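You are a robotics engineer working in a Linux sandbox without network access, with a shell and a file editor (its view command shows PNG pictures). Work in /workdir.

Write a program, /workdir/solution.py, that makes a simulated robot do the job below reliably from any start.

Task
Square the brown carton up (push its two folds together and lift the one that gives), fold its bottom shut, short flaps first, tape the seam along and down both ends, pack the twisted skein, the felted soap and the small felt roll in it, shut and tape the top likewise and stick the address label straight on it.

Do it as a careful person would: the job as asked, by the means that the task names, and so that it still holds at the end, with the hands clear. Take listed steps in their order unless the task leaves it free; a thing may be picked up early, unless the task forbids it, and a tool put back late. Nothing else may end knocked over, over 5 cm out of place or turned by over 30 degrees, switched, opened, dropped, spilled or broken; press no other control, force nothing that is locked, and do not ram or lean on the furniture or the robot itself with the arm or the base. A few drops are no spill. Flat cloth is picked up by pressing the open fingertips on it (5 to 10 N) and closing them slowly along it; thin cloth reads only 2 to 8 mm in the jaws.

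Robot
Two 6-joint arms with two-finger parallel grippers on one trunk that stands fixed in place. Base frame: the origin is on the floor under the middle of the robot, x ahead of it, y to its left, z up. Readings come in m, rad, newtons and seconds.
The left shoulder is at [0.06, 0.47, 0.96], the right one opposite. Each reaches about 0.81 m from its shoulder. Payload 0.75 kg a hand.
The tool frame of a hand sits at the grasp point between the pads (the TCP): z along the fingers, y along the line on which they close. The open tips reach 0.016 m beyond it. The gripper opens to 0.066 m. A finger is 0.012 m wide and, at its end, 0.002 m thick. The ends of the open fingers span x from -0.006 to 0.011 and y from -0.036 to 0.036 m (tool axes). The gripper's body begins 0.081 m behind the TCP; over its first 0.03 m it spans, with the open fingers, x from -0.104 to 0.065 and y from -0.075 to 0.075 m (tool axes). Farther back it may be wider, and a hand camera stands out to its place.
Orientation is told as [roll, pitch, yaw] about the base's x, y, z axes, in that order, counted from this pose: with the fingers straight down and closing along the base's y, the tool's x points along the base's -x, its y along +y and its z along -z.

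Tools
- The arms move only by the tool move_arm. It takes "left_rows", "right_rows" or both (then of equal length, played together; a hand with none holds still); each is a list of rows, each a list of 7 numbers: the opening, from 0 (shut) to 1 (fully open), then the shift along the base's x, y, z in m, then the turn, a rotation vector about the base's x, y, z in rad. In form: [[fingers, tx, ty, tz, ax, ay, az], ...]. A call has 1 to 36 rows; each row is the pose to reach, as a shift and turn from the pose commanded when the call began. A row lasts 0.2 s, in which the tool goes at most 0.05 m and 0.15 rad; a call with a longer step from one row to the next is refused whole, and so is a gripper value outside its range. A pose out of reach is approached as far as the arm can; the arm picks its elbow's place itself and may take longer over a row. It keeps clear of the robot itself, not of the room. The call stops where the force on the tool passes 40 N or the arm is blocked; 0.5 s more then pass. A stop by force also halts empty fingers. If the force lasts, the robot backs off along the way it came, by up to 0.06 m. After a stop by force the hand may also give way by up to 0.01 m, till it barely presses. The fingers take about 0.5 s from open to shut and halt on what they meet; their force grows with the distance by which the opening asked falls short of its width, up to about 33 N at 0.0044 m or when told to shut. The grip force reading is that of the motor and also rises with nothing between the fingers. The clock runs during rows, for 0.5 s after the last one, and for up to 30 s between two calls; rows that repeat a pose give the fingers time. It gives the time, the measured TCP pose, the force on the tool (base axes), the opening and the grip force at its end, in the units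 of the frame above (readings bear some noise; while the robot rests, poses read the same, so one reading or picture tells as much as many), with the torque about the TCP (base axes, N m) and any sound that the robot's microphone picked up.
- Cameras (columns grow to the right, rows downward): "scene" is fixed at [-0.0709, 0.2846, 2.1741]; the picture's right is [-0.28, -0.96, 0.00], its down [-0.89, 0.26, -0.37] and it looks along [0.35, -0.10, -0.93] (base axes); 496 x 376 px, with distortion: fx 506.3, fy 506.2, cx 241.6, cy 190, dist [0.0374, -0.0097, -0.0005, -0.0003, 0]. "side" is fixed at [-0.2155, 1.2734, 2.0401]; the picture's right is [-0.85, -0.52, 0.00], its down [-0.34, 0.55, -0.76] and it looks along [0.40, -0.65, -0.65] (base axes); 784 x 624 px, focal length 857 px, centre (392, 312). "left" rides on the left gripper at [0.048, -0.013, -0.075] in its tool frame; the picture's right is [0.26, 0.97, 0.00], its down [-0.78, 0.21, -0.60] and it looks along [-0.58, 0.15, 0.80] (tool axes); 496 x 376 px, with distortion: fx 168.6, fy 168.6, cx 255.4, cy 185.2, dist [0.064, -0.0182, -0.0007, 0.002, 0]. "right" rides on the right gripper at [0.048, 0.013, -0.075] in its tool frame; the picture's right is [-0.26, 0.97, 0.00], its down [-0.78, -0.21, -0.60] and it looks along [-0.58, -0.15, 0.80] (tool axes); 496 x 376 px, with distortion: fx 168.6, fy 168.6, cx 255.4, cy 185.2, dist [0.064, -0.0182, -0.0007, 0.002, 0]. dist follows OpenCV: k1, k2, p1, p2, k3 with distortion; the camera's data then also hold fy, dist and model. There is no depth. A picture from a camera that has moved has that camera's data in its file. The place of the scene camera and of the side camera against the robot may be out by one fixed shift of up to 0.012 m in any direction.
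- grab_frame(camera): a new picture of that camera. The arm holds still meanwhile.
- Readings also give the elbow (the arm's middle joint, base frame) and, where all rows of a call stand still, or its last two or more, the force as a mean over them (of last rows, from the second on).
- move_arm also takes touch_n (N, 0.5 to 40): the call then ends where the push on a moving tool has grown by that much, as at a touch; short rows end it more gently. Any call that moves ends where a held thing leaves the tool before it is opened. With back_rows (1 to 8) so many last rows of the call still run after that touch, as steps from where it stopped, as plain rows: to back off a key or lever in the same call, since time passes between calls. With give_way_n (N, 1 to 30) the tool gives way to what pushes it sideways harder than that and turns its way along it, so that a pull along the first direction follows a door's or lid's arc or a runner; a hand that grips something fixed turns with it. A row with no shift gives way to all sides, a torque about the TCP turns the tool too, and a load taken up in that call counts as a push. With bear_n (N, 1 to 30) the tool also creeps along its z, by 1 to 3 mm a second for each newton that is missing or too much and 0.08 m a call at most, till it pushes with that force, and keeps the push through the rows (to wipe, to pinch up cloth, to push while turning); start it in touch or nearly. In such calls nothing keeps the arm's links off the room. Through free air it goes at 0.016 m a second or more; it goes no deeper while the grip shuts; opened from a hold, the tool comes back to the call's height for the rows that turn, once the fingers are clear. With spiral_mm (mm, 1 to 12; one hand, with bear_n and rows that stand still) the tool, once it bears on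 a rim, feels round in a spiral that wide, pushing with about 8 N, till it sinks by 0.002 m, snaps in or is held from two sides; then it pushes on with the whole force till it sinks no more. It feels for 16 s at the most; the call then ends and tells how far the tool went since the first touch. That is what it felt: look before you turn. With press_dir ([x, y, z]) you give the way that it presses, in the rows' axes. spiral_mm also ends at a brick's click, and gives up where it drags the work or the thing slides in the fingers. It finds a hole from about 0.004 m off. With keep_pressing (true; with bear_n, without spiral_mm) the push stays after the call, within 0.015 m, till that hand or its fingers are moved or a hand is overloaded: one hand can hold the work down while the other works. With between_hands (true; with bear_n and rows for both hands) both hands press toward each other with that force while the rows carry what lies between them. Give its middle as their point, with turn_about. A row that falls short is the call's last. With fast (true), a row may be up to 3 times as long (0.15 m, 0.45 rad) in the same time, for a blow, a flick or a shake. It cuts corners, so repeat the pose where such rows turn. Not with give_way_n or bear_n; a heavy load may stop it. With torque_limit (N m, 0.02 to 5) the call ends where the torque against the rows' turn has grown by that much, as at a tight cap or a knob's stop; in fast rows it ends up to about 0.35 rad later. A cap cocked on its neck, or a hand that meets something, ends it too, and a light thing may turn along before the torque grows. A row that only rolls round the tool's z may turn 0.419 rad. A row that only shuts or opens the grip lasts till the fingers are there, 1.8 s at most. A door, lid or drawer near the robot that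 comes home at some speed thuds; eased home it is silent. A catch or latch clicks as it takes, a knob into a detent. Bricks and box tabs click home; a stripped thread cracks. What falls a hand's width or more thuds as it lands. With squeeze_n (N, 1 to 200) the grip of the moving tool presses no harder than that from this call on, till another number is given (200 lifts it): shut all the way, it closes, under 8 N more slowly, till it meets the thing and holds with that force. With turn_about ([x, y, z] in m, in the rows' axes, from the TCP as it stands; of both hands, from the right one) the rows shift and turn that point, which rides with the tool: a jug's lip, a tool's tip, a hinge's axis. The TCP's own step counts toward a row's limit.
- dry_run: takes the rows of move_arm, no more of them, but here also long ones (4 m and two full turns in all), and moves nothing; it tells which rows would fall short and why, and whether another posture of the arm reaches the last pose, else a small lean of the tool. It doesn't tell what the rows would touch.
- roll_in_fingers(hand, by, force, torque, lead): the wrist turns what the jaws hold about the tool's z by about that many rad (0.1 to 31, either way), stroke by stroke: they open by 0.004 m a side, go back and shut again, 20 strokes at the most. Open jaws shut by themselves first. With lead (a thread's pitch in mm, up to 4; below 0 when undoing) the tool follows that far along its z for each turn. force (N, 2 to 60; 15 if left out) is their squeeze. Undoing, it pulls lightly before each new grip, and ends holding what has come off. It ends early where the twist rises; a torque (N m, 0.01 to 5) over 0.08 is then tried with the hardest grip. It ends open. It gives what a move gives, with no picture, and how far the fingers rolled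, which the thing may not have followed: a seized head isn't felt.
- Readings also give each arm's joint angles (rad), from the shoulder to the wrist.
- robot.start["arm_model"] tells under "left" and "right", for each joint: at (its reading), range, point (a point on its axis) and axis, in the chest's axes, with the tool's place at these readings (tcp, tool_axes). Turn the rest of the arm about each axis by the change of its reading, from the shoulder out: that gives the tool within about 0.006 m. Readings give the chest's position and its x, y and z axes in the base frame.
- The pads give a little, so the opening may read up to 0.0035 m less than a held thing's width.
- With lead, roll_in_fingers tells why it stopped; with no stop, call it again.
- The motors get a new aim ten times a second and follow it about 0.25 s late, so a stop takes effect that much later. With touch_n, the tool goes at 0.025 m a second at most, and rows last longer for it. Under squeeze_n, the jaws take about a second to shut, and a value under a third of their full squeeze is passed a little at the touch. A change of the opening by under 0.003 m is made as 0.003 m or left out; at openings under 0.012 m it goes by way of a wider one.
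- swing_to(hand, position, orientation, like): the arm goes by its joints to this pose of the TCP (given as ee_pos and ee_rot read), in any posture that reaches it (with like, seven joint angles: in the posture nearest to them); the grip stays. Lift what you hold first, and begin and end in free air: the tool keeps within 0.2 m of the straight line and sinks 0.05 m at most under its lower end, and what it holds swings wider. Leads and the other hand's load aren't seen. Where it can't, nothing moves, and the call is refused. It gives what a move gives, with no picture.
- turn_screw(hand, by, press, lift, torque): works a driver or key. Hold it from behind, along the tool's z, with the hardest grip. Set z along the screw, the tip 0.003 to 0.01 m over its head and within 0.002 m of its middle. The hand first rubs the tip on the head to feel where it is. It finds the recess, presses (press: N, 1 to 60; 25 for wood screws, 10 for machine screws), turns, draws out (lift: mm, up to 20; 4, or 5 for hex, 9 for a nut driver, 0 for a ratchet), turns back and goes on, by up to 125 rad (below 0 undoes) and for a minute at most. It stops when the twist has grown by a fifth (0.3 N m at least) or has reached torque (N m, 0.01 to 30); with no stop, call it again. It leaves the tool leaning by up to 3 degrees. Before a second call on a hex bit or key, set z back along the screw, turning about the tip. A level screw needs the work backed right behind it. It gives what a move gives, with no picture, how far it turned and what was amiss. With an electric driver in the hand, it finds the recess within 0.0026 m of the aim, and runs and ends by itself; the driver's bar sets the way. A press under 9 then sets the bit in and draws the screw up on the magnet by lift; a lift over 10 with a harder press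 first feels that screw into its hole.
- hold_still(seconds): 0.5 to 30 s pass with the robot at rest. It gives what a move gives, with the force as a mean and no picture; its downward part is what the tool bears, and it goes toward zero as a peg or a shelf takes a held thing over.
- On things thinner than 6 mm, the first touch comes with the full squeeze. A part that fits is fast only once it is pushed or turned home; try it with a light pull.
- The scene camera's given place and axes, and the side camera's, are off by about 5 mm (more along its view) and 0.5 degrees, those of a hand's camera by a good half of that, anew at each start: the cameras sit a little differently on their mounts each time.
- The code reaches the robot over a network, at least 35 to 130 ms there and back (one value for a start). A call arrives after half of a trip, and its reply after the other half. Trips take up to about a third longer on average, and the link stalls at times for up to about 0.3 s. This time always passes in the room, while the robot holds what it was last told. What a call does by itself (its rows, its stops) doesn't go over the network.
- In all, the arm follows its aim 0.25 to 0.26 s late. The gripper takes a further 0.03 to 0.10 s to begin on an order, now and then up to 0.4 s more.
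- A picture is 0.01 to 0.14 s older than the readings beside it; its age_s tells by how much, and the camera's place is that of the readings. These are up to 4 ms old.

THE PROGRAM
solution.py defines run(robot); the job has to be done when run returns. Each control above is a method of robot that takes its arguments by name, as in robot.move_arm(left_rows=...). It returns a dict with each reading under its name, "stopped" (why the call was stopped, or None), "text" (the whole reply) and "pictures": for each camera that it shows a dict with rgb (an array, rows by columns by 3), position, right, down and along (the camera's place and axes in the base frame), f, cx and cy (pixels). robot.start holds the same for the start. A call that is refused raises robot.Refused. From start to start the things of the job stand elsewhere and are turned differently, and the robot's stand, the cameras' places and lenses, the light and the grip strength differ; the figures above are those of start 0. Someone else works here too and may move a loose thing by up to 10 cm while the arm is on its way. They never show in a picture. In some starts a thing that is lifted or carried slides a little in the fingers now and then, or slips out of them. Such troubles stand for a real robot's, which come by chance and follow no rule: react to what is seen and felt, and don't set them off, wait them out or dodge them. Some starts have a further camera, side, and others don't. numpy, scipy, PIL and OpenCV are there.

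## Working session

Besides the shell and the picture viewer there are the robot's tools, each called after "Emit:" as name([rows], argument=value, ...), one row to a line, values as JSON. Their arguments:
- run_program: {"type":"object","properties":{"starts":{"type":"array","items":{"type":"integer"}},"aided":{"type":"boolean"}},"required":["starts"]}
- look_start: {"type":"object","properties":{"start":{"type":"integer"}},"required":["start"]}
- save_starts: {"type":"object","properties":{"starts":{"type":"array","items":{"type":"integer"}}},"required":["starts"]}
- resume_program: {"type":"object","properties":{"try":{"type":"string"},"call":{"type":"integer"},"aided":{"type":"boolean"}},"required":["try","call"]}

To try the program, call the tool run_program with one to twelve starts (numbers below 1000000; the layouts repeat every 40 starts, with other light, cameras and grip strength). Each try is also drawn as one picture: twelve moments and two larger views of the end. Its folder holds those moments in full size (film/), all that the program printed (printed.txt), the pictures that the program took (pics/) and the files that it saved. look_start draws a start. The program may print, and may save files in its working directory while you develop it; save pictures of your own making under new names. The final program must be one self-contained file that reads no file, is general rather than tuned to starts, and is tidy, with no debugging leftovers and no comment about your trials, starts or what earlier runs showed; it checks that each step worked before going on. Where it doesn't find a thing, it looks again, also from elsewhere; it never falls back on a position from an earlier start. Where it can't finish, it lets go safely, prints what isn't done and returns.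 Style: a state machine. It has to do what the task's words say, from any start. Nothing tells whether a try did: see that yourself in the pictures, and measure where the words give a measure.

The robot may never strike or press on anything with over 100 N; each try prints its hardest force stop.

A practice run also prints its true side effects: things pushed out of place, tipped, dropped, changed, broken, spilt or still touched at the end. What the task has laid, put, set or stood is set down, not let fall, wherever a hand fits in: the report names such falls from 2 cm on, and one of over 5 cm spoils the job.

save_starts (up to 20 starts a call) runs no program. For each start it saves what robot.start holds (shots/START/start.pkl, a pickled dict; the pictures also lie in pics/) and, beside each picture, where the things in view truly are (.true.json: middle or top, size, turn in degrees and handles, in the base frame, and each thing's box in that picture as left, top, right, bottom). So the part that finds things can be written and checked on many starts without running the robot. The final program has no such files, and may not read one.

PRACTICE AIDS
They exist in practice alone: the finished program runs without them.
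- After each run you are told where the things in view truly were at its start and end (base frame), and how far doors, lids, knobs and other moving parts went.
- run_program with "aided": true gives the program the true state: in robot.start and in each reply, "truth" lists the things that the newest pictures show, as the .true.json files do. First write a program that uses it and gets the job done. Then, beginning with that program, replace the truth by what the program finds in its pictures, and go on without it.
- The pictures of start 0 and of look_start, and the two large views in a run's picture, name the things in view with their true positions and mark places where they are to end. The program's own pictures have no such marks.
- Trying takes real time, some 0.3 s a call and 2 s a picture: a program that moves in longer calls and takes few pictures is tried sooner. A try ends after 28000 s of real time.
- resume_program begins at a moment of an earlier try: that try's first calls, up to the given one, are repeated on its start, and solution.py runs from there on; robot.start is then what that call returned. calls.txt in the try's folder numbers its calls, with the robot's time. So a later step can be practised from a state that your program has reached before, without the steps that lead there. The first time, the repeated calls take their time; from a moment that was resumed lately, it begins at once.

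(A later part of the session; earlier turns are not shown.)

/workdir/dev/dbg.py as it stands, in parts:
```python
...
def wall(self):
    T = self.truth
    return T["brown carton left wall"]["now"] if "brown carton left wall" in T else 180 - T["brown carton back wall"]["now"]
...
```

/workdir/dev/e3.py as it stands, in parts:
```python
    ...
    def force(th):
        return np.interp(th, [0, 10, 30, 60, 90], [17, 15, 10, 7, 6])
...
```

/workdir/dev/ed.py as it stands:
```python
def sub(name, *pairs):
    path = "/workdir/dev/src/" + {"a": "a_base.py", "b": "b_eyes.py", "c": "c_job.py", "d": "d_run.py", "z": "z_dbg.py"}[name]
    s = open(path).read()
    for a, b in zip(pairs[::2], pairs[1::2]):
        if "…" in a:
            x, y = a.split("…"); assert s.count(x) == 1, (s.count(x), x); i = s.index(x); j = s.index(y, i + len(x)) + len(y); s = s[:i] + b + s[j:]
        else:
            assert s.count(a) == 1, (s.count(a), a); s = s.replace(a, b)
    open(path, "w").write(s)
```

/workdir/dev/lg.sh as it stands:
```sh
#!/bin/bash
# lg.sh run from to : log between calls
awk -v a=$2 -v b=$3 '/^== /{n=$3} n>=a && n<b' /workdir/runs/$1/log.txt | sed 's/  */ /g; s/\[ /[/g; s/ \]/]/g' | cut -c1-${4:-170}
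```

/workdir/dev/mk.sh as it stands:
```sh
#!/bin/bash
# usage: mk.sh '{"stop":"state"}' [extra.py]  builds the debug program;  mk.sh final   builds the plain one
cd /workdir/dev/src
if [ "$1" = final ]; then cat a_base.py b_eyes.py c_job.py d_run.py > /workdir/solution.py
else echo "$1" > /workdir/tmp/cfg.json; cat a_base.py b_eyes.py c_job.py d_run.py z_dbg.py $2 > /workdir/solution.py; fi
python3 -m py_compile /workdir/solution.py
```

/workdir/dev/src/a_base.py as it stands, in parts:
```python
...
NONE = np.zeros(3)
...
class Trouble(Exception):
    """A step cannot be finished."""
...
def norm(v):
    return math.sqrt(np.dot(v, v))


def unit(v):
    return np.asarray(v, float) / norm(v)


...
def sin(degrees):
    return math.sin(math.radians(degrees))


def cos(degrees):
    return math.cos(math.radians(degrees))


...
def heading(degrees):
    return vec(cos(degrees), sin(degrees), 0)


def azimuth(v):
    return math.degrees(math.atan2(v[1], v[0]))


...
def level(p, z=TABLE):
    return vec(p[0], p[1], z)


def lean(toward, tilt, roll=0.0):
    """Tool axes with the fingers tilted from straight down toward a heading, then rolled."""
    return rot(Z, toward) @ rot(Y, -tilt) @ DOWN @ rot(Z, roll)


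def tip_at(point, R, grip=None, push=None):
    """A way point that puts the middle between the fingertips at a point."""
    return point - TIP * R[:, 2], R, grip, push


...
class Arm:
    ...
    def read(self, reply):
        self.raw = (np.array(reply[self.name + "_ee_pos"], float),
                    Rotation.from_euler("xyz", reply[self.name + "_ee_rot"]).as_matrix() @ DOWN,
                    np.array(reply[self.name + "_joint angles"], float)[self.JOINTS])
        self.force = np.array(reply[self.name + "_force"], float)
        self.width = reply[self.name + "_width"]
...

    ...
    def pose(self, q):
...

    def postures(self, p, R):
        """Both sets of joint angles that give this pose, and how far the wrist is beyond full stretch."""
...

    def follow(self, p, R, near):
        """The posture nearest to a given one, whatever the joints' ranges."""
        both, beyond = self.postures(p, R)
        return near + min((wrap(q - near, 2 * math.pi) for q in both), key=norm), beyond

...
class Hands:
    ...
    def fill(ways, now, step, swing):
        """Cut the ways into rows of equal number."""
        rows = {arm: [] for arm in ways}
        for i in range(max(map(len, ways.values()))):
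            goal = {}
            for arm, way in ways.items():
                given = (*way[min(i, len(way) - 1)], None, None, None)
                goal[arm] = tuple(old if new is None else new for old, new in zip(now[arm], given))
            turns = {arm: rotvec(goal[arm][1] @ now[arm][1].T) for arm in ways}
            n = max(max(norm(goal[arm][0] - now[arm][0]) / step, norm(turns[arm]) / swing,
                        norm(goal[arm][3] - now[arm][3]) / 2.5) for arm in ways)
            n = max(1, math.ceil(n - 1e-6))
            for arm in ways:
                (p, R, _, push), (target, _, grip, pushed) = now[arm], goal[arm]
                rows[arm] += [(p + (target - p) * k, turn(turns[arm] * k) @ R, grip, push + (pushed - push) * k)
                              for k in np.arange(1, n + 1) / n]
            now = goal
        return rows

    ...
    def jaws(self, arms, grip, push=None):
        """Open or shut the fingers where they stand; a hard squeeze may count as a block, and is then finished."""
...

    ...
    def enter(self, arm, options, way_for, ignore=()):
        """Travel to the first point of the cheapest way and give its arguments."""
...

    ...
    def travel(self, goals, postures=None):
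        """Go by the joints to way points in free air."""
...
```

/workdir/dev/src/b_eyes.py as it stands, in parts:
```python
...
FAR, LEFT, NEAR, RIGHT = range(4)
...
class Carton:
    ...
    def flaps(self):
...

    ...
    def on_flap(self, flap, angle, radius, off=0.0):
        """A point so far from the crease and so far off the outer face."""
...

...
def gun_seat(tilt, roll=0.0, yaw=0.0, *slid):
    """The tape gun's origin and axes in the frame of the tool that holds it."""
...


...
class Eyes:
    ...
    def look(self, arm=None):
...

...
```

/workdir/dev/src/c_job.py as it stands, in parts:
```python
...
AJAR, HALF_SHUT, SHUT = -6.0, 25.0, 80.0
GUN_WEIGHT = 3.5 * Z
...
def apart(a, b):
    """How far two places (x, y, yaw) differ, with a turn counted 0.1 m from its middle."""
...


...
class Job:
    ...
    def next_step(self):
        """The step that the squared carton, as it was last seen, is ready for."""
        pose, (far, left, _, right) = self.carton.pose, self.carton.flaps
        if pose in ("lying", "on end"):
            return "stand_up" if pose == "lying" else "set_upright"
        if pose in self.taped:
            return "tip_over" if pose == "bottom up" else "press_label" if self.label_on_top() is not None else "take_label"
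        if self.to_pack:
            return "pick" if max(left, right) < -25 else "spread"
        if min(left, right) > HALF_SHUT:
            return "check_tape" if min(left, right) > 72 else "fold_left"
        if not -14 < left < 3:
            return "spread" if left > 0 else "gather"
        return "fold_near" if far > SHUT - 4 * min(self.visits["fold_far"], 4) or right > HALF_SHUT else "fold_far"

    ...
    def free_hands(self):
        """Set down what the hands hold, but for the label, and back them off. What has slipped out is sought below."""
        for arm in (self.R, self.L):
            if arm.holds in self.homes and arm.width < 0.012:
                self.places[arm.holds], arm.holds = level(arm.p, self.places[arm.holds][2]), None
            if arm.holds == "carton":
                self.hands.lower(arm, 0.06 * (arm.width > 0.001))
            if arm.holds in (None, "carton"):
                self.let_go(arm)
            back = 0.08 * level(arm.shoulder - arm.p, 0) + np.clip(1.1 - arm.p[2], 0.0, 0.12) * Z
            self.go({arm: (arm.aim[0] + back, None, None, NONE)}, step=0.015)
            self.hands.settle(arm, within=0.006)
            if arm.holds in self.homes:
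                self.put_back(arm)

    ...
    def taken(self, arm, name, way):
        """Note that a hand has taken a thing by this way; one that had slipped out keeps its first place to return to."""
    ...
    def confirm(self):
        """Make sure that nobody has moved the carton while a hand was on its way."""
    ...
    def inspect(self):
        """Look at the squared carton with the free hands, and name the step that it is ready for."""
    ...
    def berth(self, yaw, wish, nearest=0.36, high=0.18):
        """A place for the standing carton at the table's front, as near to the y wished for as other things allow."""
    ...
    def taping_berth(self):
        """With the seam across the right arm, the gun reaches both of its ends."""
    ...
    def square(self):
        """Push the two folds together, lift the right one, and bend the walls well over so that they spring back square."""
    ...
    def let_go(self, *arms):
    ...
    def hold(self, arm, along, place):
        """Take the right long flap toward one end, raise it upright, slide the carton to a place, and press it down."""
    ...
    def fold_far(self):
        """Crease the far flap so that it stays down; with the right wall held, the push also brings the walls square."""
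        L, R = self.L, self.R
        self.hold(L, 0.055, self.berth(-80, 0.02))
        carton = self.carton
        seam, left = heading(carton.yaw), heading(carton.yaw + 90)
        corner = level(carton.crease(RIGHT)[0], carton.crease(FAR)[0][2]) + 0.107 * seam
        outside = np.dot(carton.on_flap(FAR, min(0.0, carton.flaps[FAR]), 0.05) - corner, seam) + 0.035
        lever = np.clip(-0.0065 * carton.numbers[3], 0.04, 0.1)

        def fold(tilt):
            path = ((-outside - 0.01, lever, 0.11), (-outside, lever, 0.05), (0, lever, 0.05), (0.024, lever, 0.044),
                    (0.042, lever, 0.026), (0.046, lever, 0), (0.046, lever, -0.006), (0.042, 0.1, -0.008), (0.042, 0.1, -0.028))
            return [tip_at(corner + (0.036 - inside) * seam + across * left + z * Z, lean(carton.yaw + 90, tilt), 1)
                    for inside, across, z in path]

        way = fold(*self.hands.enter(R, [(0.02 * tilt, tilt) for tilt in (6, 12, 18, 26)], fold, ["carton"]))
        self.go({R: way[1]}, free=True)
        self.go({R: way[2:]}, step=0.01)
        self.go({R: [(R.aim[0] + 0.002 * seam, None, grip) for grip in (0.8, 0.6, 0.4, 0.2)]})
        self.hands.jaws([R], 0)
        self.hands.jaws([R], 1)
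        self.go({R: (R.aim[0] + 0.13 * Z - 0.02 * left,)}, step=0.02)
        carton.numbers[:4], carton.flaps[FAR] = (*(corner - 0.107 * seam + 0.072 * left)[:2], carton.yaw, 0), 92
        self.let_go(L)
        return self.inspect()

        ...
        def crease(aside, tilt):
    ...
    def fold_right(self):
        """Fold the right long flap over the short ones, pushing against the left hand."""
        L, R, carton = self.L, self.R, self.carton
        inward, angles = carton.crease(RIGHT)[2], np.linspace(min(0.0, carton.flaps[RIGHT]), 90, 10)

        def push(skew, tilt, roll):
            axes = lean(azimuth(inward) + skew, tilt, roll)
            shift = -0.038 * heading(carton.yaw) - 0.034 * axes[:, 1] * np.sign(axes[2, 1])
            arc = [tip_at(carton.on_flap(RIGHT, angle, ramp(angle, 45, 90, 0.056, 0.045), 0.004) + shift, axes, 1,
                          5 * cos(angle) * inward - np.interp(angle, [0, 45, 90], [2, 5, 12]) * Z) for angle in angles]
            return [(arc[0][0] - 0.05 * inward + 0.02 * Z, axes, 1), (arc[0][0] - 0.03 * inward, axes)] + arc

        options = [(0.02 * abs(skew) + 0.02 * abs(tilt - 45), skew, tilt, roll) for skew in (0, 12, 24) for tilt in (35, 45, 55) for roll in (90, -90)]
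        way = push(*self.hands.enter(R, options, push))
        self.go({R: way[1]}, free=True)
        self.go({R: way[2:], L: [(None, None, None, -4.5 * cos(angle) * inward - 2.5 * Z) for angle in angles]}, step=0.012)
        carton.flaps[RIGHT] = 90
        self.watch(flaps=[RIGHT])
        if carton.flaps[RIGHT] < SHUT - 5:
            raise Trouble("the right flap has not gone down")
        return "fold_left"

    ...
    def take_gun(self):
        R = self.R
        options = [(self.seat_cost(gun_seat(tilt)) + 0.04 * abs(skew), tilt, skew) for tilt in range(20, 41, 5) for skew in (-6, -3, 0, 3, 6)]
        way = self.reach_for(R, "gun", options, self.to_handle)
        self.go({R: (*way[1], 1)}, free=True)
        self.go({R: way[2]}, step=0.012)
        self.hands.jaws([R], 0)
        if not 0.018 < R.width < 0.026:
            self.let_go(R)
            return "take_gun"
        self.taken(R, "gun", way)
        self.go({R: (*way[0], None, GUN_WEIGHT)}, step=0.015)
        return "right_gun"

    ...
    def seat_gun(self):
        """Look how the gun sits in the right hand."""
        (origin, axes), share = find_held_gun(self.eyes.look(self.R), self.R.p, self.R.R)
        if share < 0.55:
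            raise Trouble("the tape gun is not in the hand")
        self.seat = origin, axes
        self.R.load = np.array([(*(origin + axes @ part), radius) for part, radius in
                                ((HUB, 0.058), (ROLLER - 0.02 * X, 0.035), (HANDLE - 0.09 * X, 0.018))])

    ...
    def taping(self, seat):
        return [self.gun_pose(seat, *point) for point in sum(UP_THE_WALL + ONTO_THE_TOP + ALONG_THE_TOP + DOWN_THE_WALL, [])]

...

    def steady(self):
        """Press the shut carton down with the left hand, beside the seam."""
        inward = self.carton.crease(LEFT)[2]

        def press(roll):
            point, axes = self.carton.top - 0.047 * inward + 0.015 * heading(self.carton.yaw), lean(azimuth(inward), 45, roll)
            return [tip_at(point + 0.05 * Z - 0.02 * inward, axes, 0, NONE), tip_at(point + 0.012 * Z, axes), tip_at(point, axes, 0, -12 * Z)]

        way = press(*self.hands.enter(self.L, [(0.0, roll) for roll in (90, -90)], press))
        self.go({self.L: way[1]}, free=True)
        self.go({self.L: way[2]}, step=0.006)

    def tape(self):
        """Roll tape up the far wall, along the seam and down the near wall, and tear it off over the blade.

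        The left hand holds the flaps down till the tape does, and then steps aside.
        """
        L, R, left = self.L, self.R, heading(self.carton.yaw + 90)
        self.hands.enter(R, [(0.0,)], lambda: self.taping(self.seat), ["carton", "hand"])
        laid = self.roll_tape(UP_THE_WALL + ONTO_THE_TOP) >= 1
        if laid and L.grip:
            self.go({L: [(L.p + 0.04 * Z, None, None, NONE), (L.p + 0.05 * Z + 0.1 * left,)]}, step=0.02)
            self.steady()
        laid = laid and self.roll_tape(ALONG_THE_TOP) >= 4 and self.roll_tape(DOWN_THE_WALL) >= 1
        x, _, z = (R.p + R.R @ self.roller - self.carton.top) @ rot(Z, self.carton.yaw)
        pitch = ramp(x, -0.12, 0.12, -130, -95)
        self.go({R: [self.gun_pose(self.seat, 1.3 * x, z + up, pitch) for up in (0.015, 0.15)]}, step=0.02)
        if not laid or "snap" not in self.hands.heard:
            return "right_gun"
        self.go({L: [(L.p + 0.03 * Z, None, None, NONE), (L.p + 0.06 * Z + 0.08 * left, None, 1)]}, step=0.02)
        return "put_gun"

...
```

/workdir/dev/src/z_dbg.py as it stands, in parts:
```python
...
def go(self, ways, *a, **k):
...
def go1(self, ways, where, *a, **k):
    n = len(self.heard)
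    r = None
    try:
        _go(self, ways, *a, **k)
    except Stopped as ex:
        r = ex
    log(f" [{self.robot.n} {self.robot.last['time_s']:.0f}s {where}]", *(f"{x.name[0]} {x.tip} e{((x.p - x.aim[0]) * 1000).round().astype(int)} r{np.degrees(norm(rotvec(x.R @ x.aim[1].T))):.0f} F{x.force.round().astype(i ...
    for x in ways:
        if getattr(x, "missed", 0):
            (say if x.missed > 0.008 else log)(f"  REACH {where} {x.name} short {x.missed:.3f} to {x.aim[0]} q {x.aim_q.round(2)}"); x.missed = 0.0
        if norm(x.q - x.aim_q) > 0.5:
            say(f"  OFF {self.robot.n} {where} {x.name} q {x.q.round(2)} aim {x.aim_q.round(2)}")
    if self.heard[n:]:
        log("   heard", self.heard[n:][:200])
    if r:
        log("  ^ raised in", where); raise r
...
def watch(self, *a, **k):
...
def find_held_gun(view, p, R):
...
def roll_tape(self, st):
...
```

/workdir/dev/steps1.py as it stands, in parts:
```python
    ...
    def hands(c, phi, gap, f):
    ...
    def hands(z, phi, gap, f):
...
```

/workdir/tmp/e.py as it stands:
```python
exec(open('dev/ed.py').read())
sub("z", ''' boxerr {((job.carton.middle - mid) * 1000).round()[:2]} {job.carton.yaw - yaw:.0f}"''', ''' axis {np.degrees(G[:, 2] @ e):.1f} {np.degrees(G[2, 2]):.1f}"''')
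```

Emit:
resume_program(try="100_start6", call=173)

```text
start 6: the program ran to its end; ended at 394 s after 52 calls; force stops 4, the hardest at 40 N; side effects: order back bottom is still touched; order front bottom is still touched; order gun is still touched; picture: runs/107_start6/film.png
truly, at the start (base frame, m): brown carton middle [0.515, 0.11, 0.742], turned -90.0 degrees; twisted skein middle [0.471, 0.307, 0.758], turned 158.0 degrees; brown carton inside top [0.47, 0.11, 0.813], turned -90.0 degrees; felted soap middle [0.503, 0.471, 0.756], turned 102.0 degrees; small felt roll middle [0.379, 0.472, 0.759], turned -114.0 degrees; address label middle [0.545, -0.41, 0.815], turned -90.0 degrees; brown carton back bottom flap middle [0.429, -0.03, 0.751], turned to 0.0 degrees (shut 90.0, open 0.0); brown carton right bottom flap middle [0.433, -0.065, 0.744], turned to -0.0 degrees (shut 90.0, open 0.0); brown carton left bottom flap middle [0.433, 0.145, 0.748], turned to 0.0 degrees (shut 90.0, open 0.0); brown carton front bottom flap middle [0.429, 0.11, 0.742], turned to 0.0 degrees (shut 90.0, open 0.0); brown carton left wall middle [0.515, 0.145, 0.748], turned to 2.0 degrees (shut 90.0, open 0.0); brown carton back wall middle [0.515, -0.03, 0.751], turned to 178.0 degrees (shut 90.0, open 0.0); leaflet middle [0.734, 0.32, 0.887], turned -90.0 degrees; brown carton right wall middle [0.515, -0.065, 0.744], turned to 2.0 degrees (shut 90.0, open 0.0); brown carton left top flap middle [0.597, 0.145, 0.748], turned to 0.0 degrees (shut 90.0, open 0.0); brown carton front top flap middle [0.601, 0.11, 0.742], turned to 0.0 degrees (shut 90.0, open 0.0)
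truly, at the end (base frame, m): brown carton middle [0.372, -0.069, 0.86], turned -29.0 degrees; twisted skein middle [0.471, 0.307, 0.758], turned 158.0 degrees; brown carton inside top [0.406, -0.007, 0.905], turned -29.0 degrees; felted soap middle [0.503, 0.471, 0.756], turned 102.0 degrees; small felt roll middle [0.379, 0.472, 0.759], turned -114.0 degrees; address label middle [0.545, -0.41, 0.815], turned -90.0 degrees; brown carton left bottom flap middle [0.346, 0.025, 0.908], turned to 89.5 degrees (shut 90.0, open 0.0); brown carton left wall middle [0.315, 0.044, 0.861], turned to 87.2 degrees (shut 90.0, open 0.0); teal tape gun middle [0.639, -0.205, 0.943], turned -169.0 degrees; brown carton front bottom flap middle [0.389, -0.039, 0.916], turned to 82.8 degrees (shut 90.0, open 0.0); brown carton back bottom flap middle [0.429, 0.022, 0.915], turned to 84.4 degrees (shut 90.0, open 0.0); brown carton back wall middle [0.446, 0.054, 0.861], turned to 92.8 degrees (shut 90.0, open 0.0); brown carton right bottom flap middle [0.472, -0.041, 0.905], turned to 94.0 degrees (shut 90.0, open 0.0); brown carton left top flap middle [0.315, 0.045, 0.778], turned to -1.2 degrees (shut 90.0, open 0.0); brown carton front top flap middle [0.376, -0.062, 0.775], turned to 11.8 degrees (shut 90.0, open 0.0); brown carton back top flap middle [0.447, 0.055, 0.775], turned to -0.4 degrees (shut 90.0, open 0.0)
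truly, parts that move: brown carton back bottom flap turns from 90 (shut) to 0 (open) degrees: 0 at the start, 0 to 90.3 on the way, 84.4 at the end; brown carton right bottom flap turns from 90 (shut) to 0 (open) degrees: -0 at the start, -0 to 94.1 on the way, 94 at the end; brown carton left bottom flap turns from 90 (shut) to 0 (open) degrees: 0 at the start, 0 to 90 on the way, 89.5 at the end; brown carton front bottom flap turns from 90 (shut) to 0 (open) degrees: 0 at the start, 0 to 90.3 on the way, 82.8 at the end; brown carton left wall turns from 90 (shut) to 0 (open) degrees: 2 at the start, 2 to 88 on the way, 87.2 at the end; brown carton back wall turns from 90 (shut) to 0 (open) degrees: 178 at the start, 92 to 178 on the way, 92.8 at the end; brown carton right wall turns from 90 (shut) to 0 (open) degrees: 2 at the start, 2 to 2 on the way, 2 at the end; brown carton left top flap turns from 90 (shut) to 0 (open) degrees: 0 at the start, -1.2 to 0 on the way, -1.2 at the end
resumed 106_start6/state173.key tape 0.000
(0.04, -0.06, 0.0, -0.095, -0.01, 0.04) 0 in row 4 (riadings are from after the stop); the commanded pose is now the measured oneright joints allow a turn about the tool's z of: [3.665, -2.269] | chest position: [-0.0002, 0.0001, 0.9599] | chest axes: [[1.0, 0.0, 0.0], [0.0, 1.0, 0.0], [0.0, 0.0, 1.0]] | stops so far: 1, the hardest at 40 N | stopped in row 4 (right hand): the force on the tool passed its limit at 40 N (the r [ 0.09 -0.01 -0.01 -0.22 -0.02  0.1 ] 1.4
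(0.04, -0.06, 0.0, -0.095, -0.01, 0.04) 1 . [ 0.16 -0.23 -0.   -0.39 -0.03  0.17] 1.8
(0, -0.06, 0, 0, 0, 0) 0 in row 4 (riadings are from after the stop); the commanded pose is now the measured oneright joints allow a turn about the tool's z of: [3.84, -2.094] | chest position: [-0.0002, 0.0001, 0.9599] | chest axes: [[1.0, 0.0, 0.0], [0.0, 1.0, 0.0], [0.0, 0.0, 1.0]] | stops so far: 2, the hardest at 40 N | stopped in row 4 (right hand): the force on the tool passed its limit at 40 N (the re [-0.    0.    0.    0.   -0.01 -0.02] 1.1
(0, -0.03, 0, 0, 0, 0) 0 . [ 0.   -0.09  0.01  0.01  0.   -0.  ] 1.4
(0, -0.06, 0.02, 0, 0, 0) 0 in row 4 (riadings are from after the stop); the commanded pose is now the measured oneright joints allow a turn about the tool's z of: [3.84, -2.094] | chest position: [-0.0001, 0.0001, 0.9599] | chest axes: [[1.0, 0.0, 0.0], [0.0, 1.0, 0.0], [0.0, 0.0, 1.0]] | stops so far: 3, the hardest at 40 N | stopped in row 4 (right hand): the force on the tool passed its limit at 40 N (the re [ 0.   -0.    0.05 -0.   -0.   -0.01] 1.2
(0, -0.06, -0.02, 0, 0, 0) 0 in row 4 (riadings are from after the stop); the commanded pose is now the measured oneright joints allow a turn about the tool's z of: [3.84, -2.094] | chest position: [-0.0002, 0.0001, 0.9599] | chest axes: [[1.0, -0.0001, 0.0], [0.0001, 1.0, 0.0], [0.0, 0.0, 1.0]] | stops so far: 4, the hardest at 40 N | stopped in row 4 (right hand): the force on the tool passed its limit at 40 N  [ 0.   -0.   -0.01  0.02 -0.01 -0.04] 1.3
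(0, -0.03, 0.06, 0, 0, 0) 0 . [ 0.   -0.1   0.24  0.01 -0.   -0.01] 1.4
(0, 0, 0, -0.1, 0, 0) 0 . [-0.    0.    0.01 -0.39 -0.01 -0.  ] 1.4
(0.02, 0, 0, -0.095, 0, 0.04) 0 . [ 0.07  0.01 -0.02 -0.38  0.01  0.18] 1.6
tape@173 -> done
```

```bash
cd /workdir && cat > tmp/e1.py <<'EOF'
exec(open('dev/ed.py').read())
sub("a", '''        """Cut the ways into rows of equal number."""
        rows = {arm: [] for arm in ways}
''', '''        """Cut the ways into rows of equal number. A shoulder starts to rise gently, or its strain would read as a blow."""
        rows, speed = {arm: [] for arm in ways}, 0.0
''', '''            n = max(1, math.ceil(n - 1e-6))
''', '''            rise = max(1e-9, *(arm.droop(*now[arm][:2]) - arm.droop(*goal[arm][:2]) for arm in ways))
            shares = []
            while sum(shares) < 1 - 1e-6:
                speed = min(rise / max(n, 1.0), speed + 0.012)
                shares.append(speed / rise)
''', '''                              for k in np.arange(1, n + 1) / n]''', '''                              for k in np.cumsum(shares) / sum(shares)]''',
'''    def follow(self, p, R, near):''', '''    def droop(self, p, R):
        """The shoulder's angle at this pose."""
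        return self.postures(p, R)[0][0][1]

    def follow(self, p, R, near):''')
sub("c", '''UP_THE_WALL = [[(0.15…ALONG_THE_TOP = ''', '''TO_THE_WALL = [[(0.145, 0.04, -98), (0.14, -0.036, -82)]]
UP_THE_WALL = [[(0.119, -0.036, -79, -8)],
               [(0.119, -0.018, -82, -8.5), (0.119, 0.002, -90, -8.5)]]
ONTO_THE_TOP = [[(0.119, 0.009, -102, -7.5), (0.115, 0.017, -112, -4), (0.095, 0.014, -116, 0, 2.5)],
                [(0.067, 0.012, -116, 0, 7.5)],
                [(0.03, 0.012, -110, 0, 7.5)]]
ALONG_THE_TOP = ''',
'''sum(UP_THE_WALL + ONTO''', '''sum(TO_THE_WALL + UP_THE_WALL + ONTO''',
'''    def steady(self):''', '''    def start_tape(self):
        """Press the roller on the far wall, harder and harder till the tape takes, and roll it up. Tells whether it took."""
        self.roll_tape(TO_THE_WALL)
        for effort in (1.0, 1.12, 1.25, 1.4):
            foot, climb = ([(*point[:3], effort * point[3]) for point in stretch] for stretch in UP_THE_WALL)
            if self.roll_tape([foot]):
                break
        return self.roll_tape([climb] + ONTO_THE_TOP) >= 2

    def steady(self):''',
'''        laid = self.roll_tape(UP_THE_WALL + ONTO_THE_TOP) >= 1
''', '''        laid = self.start_tape()
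''',
'''for up in (0.015, 0.15)]}, step=0.02)''', '''for up in (0.015, 0.15)]}, step=0.012)''',
'''            back = 0.08 * level(''', '''            if arm.holds == "gun":
                self.go({arm: (arm.aim[0] + 0.03 * unit(level(arm.p + arm.R @ self.roller - self.carton.top, 0)), None, None, GUN_WEIGHT)}, step=0.008)
            back = 0.08 * level(''',
'''        self.watch(flaps=[RIGHT])
        if carton.flaps[RIGHT] < SHUT - 5:
            raise Trouble("the right flap has not gone down")
''', '''        self.watch(flaps=[RIGHT])
        if carton.flaps[RIGHT] < 50 or R.p[2] > R.aim[0][2] + 0.012:
            raise Trouble("the right flap has not gone down")
''',
'''        self.taken(R, "gun", way)
''', '''        self.taken(R, "gun", way)
        self.seat = gun_seat(math.degrees(math.acos(-R.R[2, 2])))
''',
'''        (origin, axes), share = find_held_gun(self.eyes.look(self.R), self.R.p, self.R.R)
        if share < 0.55:
            raise Trouble("the tape gun is not in the hand")
        self.seat = origin, axes
''', '''        if self.R.width < 0.012:
            raise Trouble("the tape gun is not in the hand")
        seat, share = find_held_gun(self.eyes.look(self.R), self.R.p, self.R.R)
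        origin, axes = self.seat = seat if share > 0.58 else self.seat
''')
sub("z", '''F{x.force.round().astype(int)} w{x.width}"''', '''F{x.force.round().astype(int)} w{x.width}" + (f" T{norm(self.robot.last['right_wrist_torque']):.2f} g{self.robot.last['right_gripper_force']:.0f}" if x.holds == "gun" else "")''')
EOF
python3 tmp/e1.py; dev/mk.sh '{"stop":"tip_over","max":2}'; dev/lg.sh 100_start7 50 190 140 | grep "==\|FIT\|TROUBLE" | head -50
```

```text
== inspect_lying 50
== stand_up 54
 FIT 58 lyi 0.362 0.079 -72 sh-4 q0.85 -9,1,1@-1/-0 -8,1,1@-0/0 -7,2,0@3/-0 -8,3,0@1/0
 FIT 68 bot 0.376 0.025 -65 sh-16 q0.82 -11,1,-0@1/-0 -8,1,-0@1/1 -7,3,-0@4/1 -10,4,-0@2/0
== fold_far 68
 FIT 72 bot 0.381 0.026 -64 sh-17 q0.85 -5,3,-0@1/-0 -4,1,-0@3/1 -4,3,-0@3/1 -5,5,-0@-0/0
 FIT 82 bot 0.363 0.019 -79 sh-16 q0.80 2,4,-3@-1/-0 -0,4,-6@6/1 -3,4,-3@4/1 -0,5,-0@-10/-3
 FIT 95 bot 0.368 0.036 -79 sh-3 q0.86 -3,3,-0@2/1 -3,2,-0@5/1 -3,3,-0@4/1 -4,3,-0@-3/-1
== spread 95
 FIT 100 bot 0.366 0.037 -79 sh-4 q0.85 -5,4,-0@1/1 -4,2,-0@2/1 -5,4,-0@3/1 -5,5,-0@-4/-1
 FIT 107 bot 0.377 0.075 -73 sh-6 q0.87 -5,1,-0@2/1 -4,1,-0@-1/-4 -2,3,-0@3/1 -4,2,-0@-2/-1
== fold_far 107
 FIT 111 bot 0.379 0.076 -73 sh-5 q0.86 -3,2,-0@2/1 -2,2,-0@2/-4 -1,3,-0@2/1 -2,2,-0@-4/-1
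 FIT 121 bot 0.364 0.022 -79 sh-6 q0.82 -1,3,-2@1/1 -1,2,-5@1/-4 -3,3,-2@3/1 -2,3,-0@-9/-4
 FIT 134 bot 0.370 0.029 -78 sh-3 q0.87 -4,2,-0@13/12 -3,1,-0@-0/-4 -3,3,-0@3/1 -4,3,-0@-3/-1
== fold_far 134
 FIT 138 bot 0.371 0.030 -77 sh-3 q0.87 -2,2,-0@13/12 -2,2,-0@1/-4 -2,3,-0@3/1 -2,3,-0@-4/-1
 FIT 146 bot 0.373 0.029 -78 sh-3 q0.86 -1,3,-2@13/12 -0,2,-4@2/-4 -1,3,-2@3/1 -0,3,-0@-9/-4
 FIT 159 bot 0.380 0.035 -77 sh-3 q0.88 -3,3,-0@15/13 -2,1,-0@-0/-4 -3,3,-0@3/1 -3,3,-0@-3/-1
== fold_far 159
 FIT 163 bot 0.381 0.035 -77 sh-3 q0.86 -2,3,-0@15/13 -1,2,-0@1/-4 -1,3,-0@2/1 -2,3,-0@-4/-1
 FIT 173 bot 0.366 0.021 -80 sh-3 q0.85 -1,3,-1@15/13 -2,2,-2@1/-4 -1,2,-1@3/1 -1,3,-0@-9/-4
 FIT 187 bot 0.367 0.023 -80 sh-3 q0.85 -4,3,-0@118/118 -4,2,-0@-1/-4 -4,3,-0@3/1 -4,4,-0@-2/-1
== fold_near 187
 FIT 191 bot 0.367 0.022 -80 sh-4 q0.84 -4,2,-0@117/118 -4,0,-0@-1/-4 -4,2,-0@3/1 -4,4,-0@-3/-1
 FIT 201 bot 0.358 0.011 -27 sh-2 q0.79 -7,0,-2@115/118 -6,2,-3@-1/-4 -6,3,-2@2/1 -6,2,-0@-6/-4
 FIT 214 bot 0.358 0.015 -27 sh-2 q0.81 -6,3,-0@108/103 -5,4,-0@-1/-4 -5,6,-0@105/106 -6,5,-0@-3/-1
```

```bash
cd /workdir && dev/mk.sh '{"stop":"fold_far","nth":2,"max":2,"peek":["fold_far"],"cams":["scene"]}'
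```

```text
(no output)
```

Emit:
resume_program(try="100_start7", call=134, aided=true)

```text
start 7: the program ran to its end; ended at 248 s after 47 calls; force stops 0; side effects: none; picture: runs/108_start7/film.png
truly, at the start (base frame, m): brown carton middle [0.365, 0.09, 0.742], turned -71.0 degrees; twisted skein middle [0.337, 0.307, 0.758], turned -175.0 degrees; brown carton inside top [0.323, 0.076, 0.813], turned -71.0 degrees; felted soap middle [0.495, 0.262, 0.756], turned 169.0 degrees; small felt roll middle [0.389, 0.438, 0.759], turned -119.0 degrees; address label middle [0.535, -0.46, 0.815], turned -86.0 degrees; leaflet middle [0.634, 0.27, 0.887], turned -90.0 degrees; brown carton back bottom flap middle [0.329, -0.07, 0.751], turned to 0.0 degrees (shut 90.0, open 0.0); brown carton left top flap middle [0.431, 0.151, 0.748], turned to 0.0 degrees (shut 90.0, open 0.0); brown carton back wall middle [0.411, -0.042, 0.751], turned to 178.0 degrees (shut 90.0, open 0.0); brown carton left wall middle [0.354, 0.124, 0.748], turned to 2.0 degrees (shut 90.0, open 0.0); brown carton front top flap middle [0.447, 0.119, 0.742], turned to 0.0 degrees (shut 90.0, open 0.0); brown carton front bottom flap middle [0.283, 0.062, 0.742], turned to 0.0 degrees (shut 90.0, open 0.0); brown carton back top flap middle [0.492, -0.013, 0.751], turned to 0.0 degrees (shut 90.0, open 0.0); brown carton left bottom flap middle [0.276, 0.097, 0.748], turned to 0.0 degrees (shut 90.0, open 0.0); teal tape gun middle [0.422, -0.276, 0.769], turned -4.0 degrees
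truly, at the end (base frame, m): brown carton middle [0.311, 0.02, 0.861], turned -77.0 degrees; twisted skein middle [0.337, 0.307, 0.758], turned -175.0 degrees; brown carton inside top [0.381, 0.036, 0.906], turned -77.0 degrees; felted soap middle [0.495, 0.262, 0.756], turned 169.0 degrees; small felt roll middle [0.389, 0.438, 0.759], turned -119.0 degrees; address label middle [0.535, -0.46, 0.815], turned -86.0 degrees; brown carton left bottom flap middle [0.357, 0.136, 0.944], turned to 1.0 degrees (shut 90.0, open 0.0); brown carton right bottom flap middle [0.404, -0.06, 0.942], turned to 18.6 degrees (shut 90.0, open 0.0); brown carton front bottom flap middle [0.31, 0.019, 0.948], turned to -1.3 degrees (shut 90.0, open 0.0); brown carton back bottom flap middle [0.455, 0.047, 0.948], turned to -3.8 degrees (shut 90.0, open 0.0); brown carton left wall middle [0.357, 0.137, 0.861], turned to 87.2 degrees (shut 90.0, open 0.0); brown carton right wall middle [0.406, -0.071, 0.861], turned to 87.2 degrees (shut 90.0, open 0.0); brown carton back wall middle [0.452, 0.046, 0.861], turned to 92.8 degrees (shut 90.0, open 0.0); brown carton left top flap middle [0.357, 0.138, 0.779], turned to -1.1 degrees (shut 90.0, open 0.0); brown carton right top flap middle [0.406, -0.072, 0.779], turned to -1.2 degrees (shut 90.0, open 0.0); brown carton front top flap middle [0.314, 0.02, 0.775], turned to 5.4 degrees (shut 90.0, open 0.0)
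truly, parts that move: brown carton back bottom flap turns from 90 (shut) to 0 (open) degrees: 0 at the start, -17.2 to 1.2 on the way, -3.8 at the end; brown carton left top flap turns from 90 (shut) to 0 (open) degrees: 0 at the start, -1.3 to 0 on the way, -1.1 at the end; brown carton back wall turns from 90 (shut) to 0 (open) degrees: 178 at the start, 45 to 178 on the way, 92.8 at the end; brown carton left wall turns from 90 (shut) to 0 (open) degrees: 2 at the start, 2 to 135 on the way, 87.2 at the end; brown carton front top flap turns from 90 (shut) to 0 (open) degrees: 0 at the start, -1.6 to 17 on the way, 5.4 at the end; brown carton front bottom flap turns from 90 (shut) to 0 (open) degrees: 0 at the start, -13.8 to 1.2 on the way, -1.3 at the end; brown carton back top flap turns from 90 (shut) to 0 (open) degrees: 0 at the start, 0 to 1.5 on the way, 0.2 at the end; brown carton left bottom flap turns from 90 (shut) to 0 (open) degrees: 0 at the start, -1.9 to 2.2 on the way, 1 at the end
resumed 100_start7/state134.key fold_far 0.004
far@134 far@168 -> fold_far
```

```bash
cd /workdir && dev/lg.sh 108_start7 134 150 140 | grep -v "travel\|fit " | sed 's/ [fblr]t-\?[0-9.]*//g; s/Wb[0-9.]* //' | head -44
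```

```text
== fold_far 134
 choose left [0.055, -20.0, 180.0, 0.055, -20.0, 180.0] [1. 0.1 1.6 0.1 1.1 -0.4] 0.03
 FIT 138 bot 0.372 0.029 -77 sh-3 q0.86 -2,2,-0@13/12 -1,2,-0@1/-4 -2,3,-0@2/1 -2,3,-0@-4/-1
 [139 213s pinch:1432] l [0.287 0.064 0.948] e[0 -2 1] r0 F[0 0 3] w0.0661
 [140 214s jaws:392] l [0.288 0.064 0.947] e[1 -2 0] r0 F[1 -2 4] w0.0024
 [141 216s hold:1498] l [0.285 0.063 0.947] e[0 -2 0] r0 F[4 -7 1] w0.0024
 [142 217s hold:1502] l [0.284 0.064 0.947] e[0 -1 0] r0 F[3 -7 3] w0.0024
 FIT 146 bot 0.373 0.029 -78 sh-3 q0.86 0,3,-2@13/12 -0,3,-4@2/-4 -1,3,-2@3/1 -0,4,-0@-10/-4
 tips [-52. -79. 32.]
 choose right [6.0] [0.8 0.2 1.4 -0.1 1.5 0.6] 0.16
 [148 222s fold_far:1522] r [0.378 -0.152 0.959] e[-1 0 1] r0 F[0 0 3] w0.0661
 W87.3 bb-3.9 fb-3.8 lb1.0 rb11.9 c [0.304, 0.015, 0.861] -78 t89
 [149 224s fold_far:1523] r [0.372 -0.113 0.957] e[0 0 -1] r0 F[-4 -5 -2] w0.0661
 W87.3 bb-3.9 fb-3.8 lb1.0 rb11.9 c [0.304, 0.015, 0.861] -78 t88
 [150 225s fold_far:1523] r [0.371 -0.093 0.953] e[5 -3 1] r0 F[-4 -8 -1] w0.0658
 W88.1 bb-3.9 fb-3.9 lb1.0 rb22.4 c [0.305, 0.015, 0.861] -77 t88
 [151 226s fold_far:1523] r [0.372 -0.08 0.94] e[10 -7 6] r1 F[-3 -10 5] w0.0655
 W103.7 bb-3.9 fb-5.5 lb1.0 rb30.3 c [0.306, 0.016, 0.861] -76 t90
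 [152 227s fold_far:1523] r [0.383 -0.081 0.925] e[21 -12 17] r3 F[2 -7 19] w0.0648
 W103.3 bb-3.9 fb-6.4 lb1.0 rb34.1 c [0.308, 0.017, 0.861] -76 t90
 [153 228s fold_far:1523] r [0.384 -0.08 0.924] e[22 -12 22] r3 F[2 -7 25] w0.0644
 W103.2 bb-3.9 fb-6.7 lb1.0 rb35.4 c [0.309, 0.018, 0.861] -76 t90
 [154 230s fold_far:1523] r [0.426 -0.063 0.907] e[5 -3 7] r1 F[-8 -13 5] w0.0655
 W106.3 bb-3.9 fb-6.3 lb1.0 rb28.2 c [0.318, 0.023, 0.861] -71 t90
 [155 231s fold_far:1523] r [0.43 -0.06 0.905] e[9 -1 25] r3 F[0 -3 25] w0.0651
 W105.6 bb-3.9 fb-6.3 lb1.0 rb28.0 c [0.321, 0.025, 0.861] -71 t90
 [156 232s fold_far:1524] r [0.427 -0.057 0.905] e[5 4 25] r3 F[3 3 16] w0.0528
 W104.9 bb-3.9 fb-5.8 lb1.0 rb27.5 c [0.319, 0.025, 0.861] -71 t90
 [157 233s fold_far:1524] r [0.425 -0.054 0.905] e[3 6 25] r3 F[3 4 16] w0.0399
 W103.2 bb-3.9 fb-5.8 lb1.0 rb26.9 c [0.317, 0.024, 0.861] -72 t90
 [158 234s fold_far:1524] r [0.422 -0.053 0.906] e[1 8 26] r3 F[-4 -3 13] w0.0269
 W101.0 bb-3.8 fb-5.7 lb1.0 rb26.3 c [0.316, 0.023, 0.861] -73 t90
 [159 235s fold_far:1524] r [0.426 -0.061 0.893] e[5 0 13] r2 F[1 -1 2] w0.0129
 W98.5 bb-3.8 fb-3.4 lb1.0 rb22.2 c [0.312, 0.021, 0.861] -75 t88
 [160 237s jaws:392] r [0.426 -0.063 0.89] e[4 -1 10] r1 F[3 2 4] w0.0
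 [161 239s jaws:392] r [0.43 -0.069 0.889] e[8 -7 9] r1 F[-1 -4 2] w0.0655
 [162 241s fold_far:1527] r [0.404 -0.064 1.007] e[3 2 -3] r0 F[1 0 -3] w0.0661
 W87.8 bb-3.8 fb-3.4 lb1.0 rb18.6 c [0.307, 0.018, 0.861] -77 t87
 [163 242s jaws:392] l [0.285 0.067 0.946] e[1 2 0] r0 F[0 2 -3] w0.0661
 [164 244s let_go:1445] l [0.281 0.075 1.002] e[2 -1 -2] r0 F[0 -2 -3] w0.0661
 FIT 168 bot 0.379 0.036 -77 sh-3 q0.88 -3,3,-0@20/19 -2,2,-0@-0/-4 -2,3,-0@3/1 -3,3,-0@-3/-1
```

```bash
cd /workdir && cat > tmp/e2.py <<'EOF'
exec(open('dev/ed.py').read())
sub("c", '''        """Crease the far flap so that it stays down; with the right wall held, the push also brings the walls square."""''',
'''        """Crease the far flap so that it stays down.

        With the right wall held, a push far from it brings the walls square, and a push near it leaves them so.
        """''',
'''        lever = np.clip(-0.0065…        way = fold(''', '''        arc = [(radius * sin(angle), radius * cos(angle)) for angle, radius in
               ((10, 0.057), (28, 0.057), (45, 0.057), (60, 0.056), (75, 0.052), (90, 0.047), (97, 0.046))]

        def fold(tilt):
            path = ([(-outside - 0.01, 0.1, 0.11, 0), (-outside, 0.1, 0.05, 0), (0, 0.1, 0.05, 0)]
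                    + [(inside, 0.024 + (0.074 - z) * sin(tilt + 14), z, 50 * z) for inside, z in arc]
                    + [(0.042, 0.1, -0.008, 0), (0.042, 0.1, -0.028, 0)])
            return [tip_at(corner + (0.036 - inside) * seam + across * left + z * Z, lean(carton.yaw + 90, tilt), 1, -force * seam)
                    for inside, across, z, force in path]

        way = fold(''',
'''        self.go({R: way[2:]}, step=0.01)
        self.go({R: [(R.aim[0] + 0.002''', '''        self.go({R: way[2:], L: [(None, None, None, -push - 4 * Z) for *_, push in way[2:]]}, step=0.01)
        self.go({R: [(R.aim[0] + 0.002''')
EOF
python3 tmp/e2.py; dev/mk.sh '{"stop":"fold_near","max":1,"peek":["fold_far"],"cams":["scene"]}'
```

```text
(no output)
```

Emit:
resume_program(try="100_start7", call=68, aided=true)

```text
start 7: the program ran to its end; ended at 180 s after 67 calls; force stops 0; side effects: none; picture: runs/109_start7/film.png
truly, at the start (base frame, m): brown carton middle [0.365, 0.09, 0.742], turned -71.0 degrees; twisted skein middle [0.337, 0.307, 0.758], turned -175.0 degrees; brown carton inside top [0.323, 0.076, 0.813], turned -71.0 degrees; felted soap middle [0.495, 0.262, 0.756], turned 169.0 degrees; small felt roll middle [0.389, 0.438, 0.759], turned -119.0 degrees; address label middle [0.535, -0.46, 0.815], turned -86.0 degrees; leaflet middle [0.634, 0.27, 0.887], turned -90.0 degrees; brown carton back bottom flap middle [0.329, -0.07, 0.751], turned to 0.0 degrees (shut 90.0, open 0.0); brown carton left top flap middle [0.431, 0.151, 0.748], turned to 0.0 degrees (shut 90.0, open 0.0); brown carton back wall middle [0.411, -0.042, 0.751], turned to 178.0 degrees (shut 90.0, open 0.0); brown carton left wall middle [0.354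, 0.124, 0.748], turned to 2.0 degrees (shut 90.0, open 0.0); brown carton front top flap middle [0.447, 0.119, 0.742], turned to 0.0 degrees (shut 90.0, open 0.0); brown carton front bottom flap middle [0.283, 0.062, 0.742], turned to 0.0 degrees (shut 90.0, open 0.0); brown carton back top flap middle [0.492, -0.013, 0.751], turned to 0.0 degrees (shut 90.0, open 0.0); brown carton left bottom flap middle [0.276, 0.097, 0.748], turned to 0.0 degrees (shut 90.0, open 0.0); teal tape gun middle [0.422, -0.276, 0.769], turned -4.0 degrees
truly, at the end (base frame, m): brown carton middle [0.258, 0.04, 0.861], turned -73.0 degrees; twisted skein middle [0.337, 0.307, 0.758], turned -175.0 degrees; brown carton inside top [0.327, 0.062, 0.906], turned -73.0 degrees; felted soap middle [0.495, 0.262, 0.756], turned 169.0 degrees; small felt roll middle [0.389, 0.438, 0.759], turned -119.0 degrees; address label middle [0.535, -0.46, 0.815], turned -86.0 degrees; brown carton left bottom flap middle [0.296, 0.161, 0.944], turned to 1.1 degrees (shut 90.0, open 0.0); brown carton right bottom flap middle [0.358, -0.036, 0.943], turned to 10.3 degrees (shut 90.0, open 0.0); brown carton back bottom flap middle [0.399, 0.08, 0.948], turned to -4.7 degrees (shut 90.0, open 0.0); brown carton front bottom flap middle [0.258, 0.04, 0.948], turned to -0.9 degrees (shut 90.0, open 0.0); brown carton left wall middle [0.296, 0.162, 0.861], turned to 87.9 degrees (shut 90.0, open 0.0); brown carton right wall middle [0.36, -0.042, 0.861], turned to 87.9 degrees (shut 90.0, open 0.0); brown carton back wall middle [0.397, 0.079, 0.861], turned to 92.1 degrees (shut 90.0, open 0.0); brown carton left top flap middle [0.295, 0.162, 0.779], turned to -1.1 degrees (shut 90.0, open 0.0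); brown carton right top flap middle [0.36, -0.043, 0.779], turned to -1.3 degrees (shut 90.0, open 0.0); brown carton back top flap middle [0.396, 0.079, 0.775], turned to 1.1 degrees (shut 90.0, open 0.0)
truly, parts that move: brown carton back bottom flap turns from 90 (shut) to 0 (open) degrees: 0 at the start, -17.1 to 1.2 on the way, -4.7 at the end; brown carton left top flap turns from 90 (shut) to 0 (open) degrees: 0 at the start, -1.3 to 0 on the way, -1.1 at the end; brown carton back wall turns from 90 (shut) to 0 (open) degrees: 178 at the start, 45 to 178 on the way, 92.1 at the end; brown carton left wall turns from 90 (shut) to 0 (open) degrees: 2 at the start, 2 to 135 on the way, 87.9 at the end; brown carton front top flap turns from 90 (shut) to 0 (open) degrees: 0 at the start, 0 to 17 on the way, 5.1 at the end; brown carton front bottom flap turns from 90 (shut) to 0 (open) degrees: 0 at the start, -14.4 to 1.2 on the way, -0.9 at the end; brown carton back top flap turns from 90 (shut) to 0 (open) degrees: 0 at the start, 0 to 1.5 on the way, 1.1 at the end; brown carton left bottom flap turns from 90 (shut) to 0 (open) degrees: 0 at the start, -1.9 to 2.2 on the way, 1.1 at the end
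resumed 100_start7/state068.key fold_far 0.004
far@68 spread@107 far@119 -> fold_far
```

```bash
cd /workdir && dev/lg.sh 109_start7 68 90 140 | grep -v "travel\|fit " | sed 's/ [fblr]t-\?[0-9.]*//g; s/Wb[0-9.]* //; s/ l \[.*//; s/ c \[.*\]//; s/ w0.*//' | sed -n 11,34p | paste - - 
```

```text
 tips [-71. -76. 31.]	 choose right [6.0] [0.7 0.4 1.2 -0.1 1.5 0.5] 0.16
 [84 134s fold_far:1527] r [0.426 -0.153 0.959] e[0 -1 1] r0 F[0 1 3]	 W73.9 bb0.7 fb-3.4 lb1.3 -80 t88
 [85 136s fold_far:1528] r [0.417 -0.1 0.958] e[2 -2 0] r0 F[-6 -7 -2]	 W93.0 bb0.7 fb-3.4 lb1.3 rb2.0 -80 t88
 [86 138s fold_far:1528] r [0.348 -0.1 0.963] e[3 0 -1] r0 F[8 7 2]	 W102.4 bb0.7 fb1.0 lb1.3 rb7.1 -83 t83
 [87 139s fold_far:1528] r [0.348 -0.086 0.961] e[4 -3 3] r1 F[-2 -10 1]	 W114.2 bb0.7 fb-2.0 lb1.3 rb10.3 -81 t86
 [88 140s fold_far:1528] r [0.353 -0.072 0.957] e[9 -3 8] r1 F[-3 -10 6]	 W117.7 bb0.7 fb-6.4 lb1.3 rb17.5 -80 t90
 [89 141s fold_far:1528] r [0.358 -0.065 0.952] e[10 -5 16] r2 F[-3 -12 13]	 W116.5 bb0.7 fb-8.9 lb1.3 rb23.0 -80 t90
 [90 142s fold_far:1528] r [0.369 -0.068 0.934] e[17 -10 12] r2 F[3 -5 14]	 W115.4 bb0.7 fb-8.9 lb1.3 rb24.0 -80 t90
 [91 143s fold_far:1528] r [0.376 -0.071 0.92] e[18 -11 11] r3 F[5 -3 15]	 W115.1 bb0.7 fb-8.9 lb1.3 rb24.2 -80 t90
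 [92 144s fold_far:1528] r [0.378 -0.071 0.917] e[18 -10 15] r3 F[4 -5 16]	 W115.1 bb0.7 fb-9.1 lb1.3 rb24.6 -80 t90
 [93 146s fold_far:1528] r [0.414 -0.062 0.903] e[6 -6 3] r0 F[-6 -12 0]	 W112.3 bb0.7 fb-6.9 lb1.3 rb22.7 -78 t90
 [94 147s fold_far:1528] r [0.418 -0.063 0.885] e[10 -8 5] r2 F[2 -2 6]	 W117.2 bb0.7 fb-6.7 lb1.3 rb18.4 -78 t90
```

```bash
cd /workdir && cp dev/src/c_job.py tmp/c_job_109.py && cat > tmp/e3.py <<'EOF'
exec(open('dev/ed.py').read())
sub("c", '''    def fold_far(self):…        self.hands.travel({L: (way[0][0] - 0.02 * seam, axes, 1)})''', '''    def push_short(self, flap, angles, aside, tilt, grip, force):
        """The way of two fingertips on a short flap, so far to the left of its middle."""
        inward, left = self.carton.crease(flap)[2], heading(self.carton.yaw + 90)
        axes = lean(azimuth(inward), tilt)
        arc = [tip_at(self.carton.on_flap(flap, angle, 0.05, 0.003) + aside * left, axes, grip, force * (cos(angle) * inward - sin(angle) * Z))
               for angle in angles]
        return [(arc[0][0] - 0.06 * inward + 0.02 * Z, axes, grip, NONE), (arc[0][0] - 0.025 * inward, axes)] + arc

    def fold_short(self):
        """Push both short flaps in at once; the two fingertips on each also bring the walls square."""
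        L, R, carton, place = self.L, self.R, self.carton, self.berth(-80, 0.02)
        if apart(place, carton.numbers) > 0.06:
            self.hold(L, 0.055, place)
            self.let_go(L)
            return self.inspect()
        ways, shear = {}, carton.numbers[3]
        carton.numbers[3] = 0
        for arm, flap in ((L, NEAR), (R, FAR)):
            push = functools.partial(self.push_short, flap, np.linspace(min(0.0, carton.flaps[flap]), 102, 9), 0.0, grip=0.65, force=4)
            ways[arm] = push(*self.hands.enter(arm, [(0.02 * abs(tilt - 42), tilt) for tilt in (36, 42, 48)], push, ["carton"]))
        carton.numbers[3] = shear
        self.confirm()
        self.go({arm: way[1] for arm, way in ways.items()}, free=True)
        self.go({arm: way[2:] for arm, way in ways.items()}, step=0.01)
        carton.numbers[3], carton.flaps[[FAR, NEAR]] = 0, (60, 100)
        self.leave_flap(R, FAR)
        self.watch(flaps=[FAR])
        if carton.flaps[FAR] > 40:
            return "crease_far"
        self.leave_flap(L, NEAR)
        self.inspect()
        return "spread"

    def leave_flap(self, arm, flap):
        inward = self.carton.crease(flap)[2]
        self.go({arm: [(arm.aim[0] + up * Z - out * inward, None, None, NONE) for up, out in ((0.055, 0.03), (0.1, 0.1))]}, step=0.02)

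    def crease_far(self):
        """Pinch the far flap right down against its wall, so that it stays shut by itself."""
        R, carton = self.R, self.carton
        middle, _, inward, _ = carton.crease(FAR)

        def press(tilt):
            return [tip_at(middle + (inside - 0.036) * inward + 0.028 * heading(carton.yaw + 90) + z * Z, lean(carton.yaw + 90, tilt), 1)
                    for inside, z in ((0.03, 0.11), (0.035, 0.05), (0.046, 0.015), (0.046, -0.006), (0.042, -0.028))]

        way = press(*self.hands.enter(R, [(0.02 * tilt, tilt) for tilt in (6, 12, 18, 26)], press, ["carton"]))
        self.go({R: way[1]}, free=True)
        self.go({R: way[2:]}, step=0.01)
        self.go({R: [(R.aim[0] - 0.002 * inward, None, grip) for grip in (0.8, 0.6, 0.4, 0.2)]})
        self.hands.jaws([R], 0)
        self.hands.jaws([R], 1)
        self.go({R: way[0]}, step=0.02)
        self.leave_flap(self.L, NEAR)
        carton.flaps[[FAR, NEAR]] = 100, 60
        return self.inspect()

    def fold_near(self):
        """Slide the carton to where it is taped; there one finger keeps the near flap down and the other backs the left wall."""
        L, R = self.L, self.R
        if self.carton.flaps[RIGHT] <= HALF_SHUT:
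            self.hold(R, -0.035, self.taping_berth())
        carton, seam, left = self.carton, heading(self.carton.yaw), heading(self.carton.yaw + 90)
        way = self.push_short(NEAR, np.linspace(25, 102, 7), 0.077, 35, 1, 2.5)
        self.hands.travel({L: (way[0][0] - 0.02 * seam, *way[0][1:])})''',
'''        return "fold_near" if far > SHUT - 4 * min(self.visits["fold_far"], 4) or right > HALF_SHUT else "fold_far"''',
'''        return "fold_near" if far > SHUT - 4 * min(self.visits["crease_far"], 4) and near > 30 or right > HALF_SHUT else "fold_short"''',
'''(far, left, _, right)''', '''(far, left, near, right)''')
EOF
python3 tmp/e3.py; dev/mk.sh '{"stop":"fold_near","max":2,"peek":["fold_short","crease_far"],"cams":["scene"],"as":{"fold_far":"fold_short"},"fits":1}'
```

```text
(no output)
```

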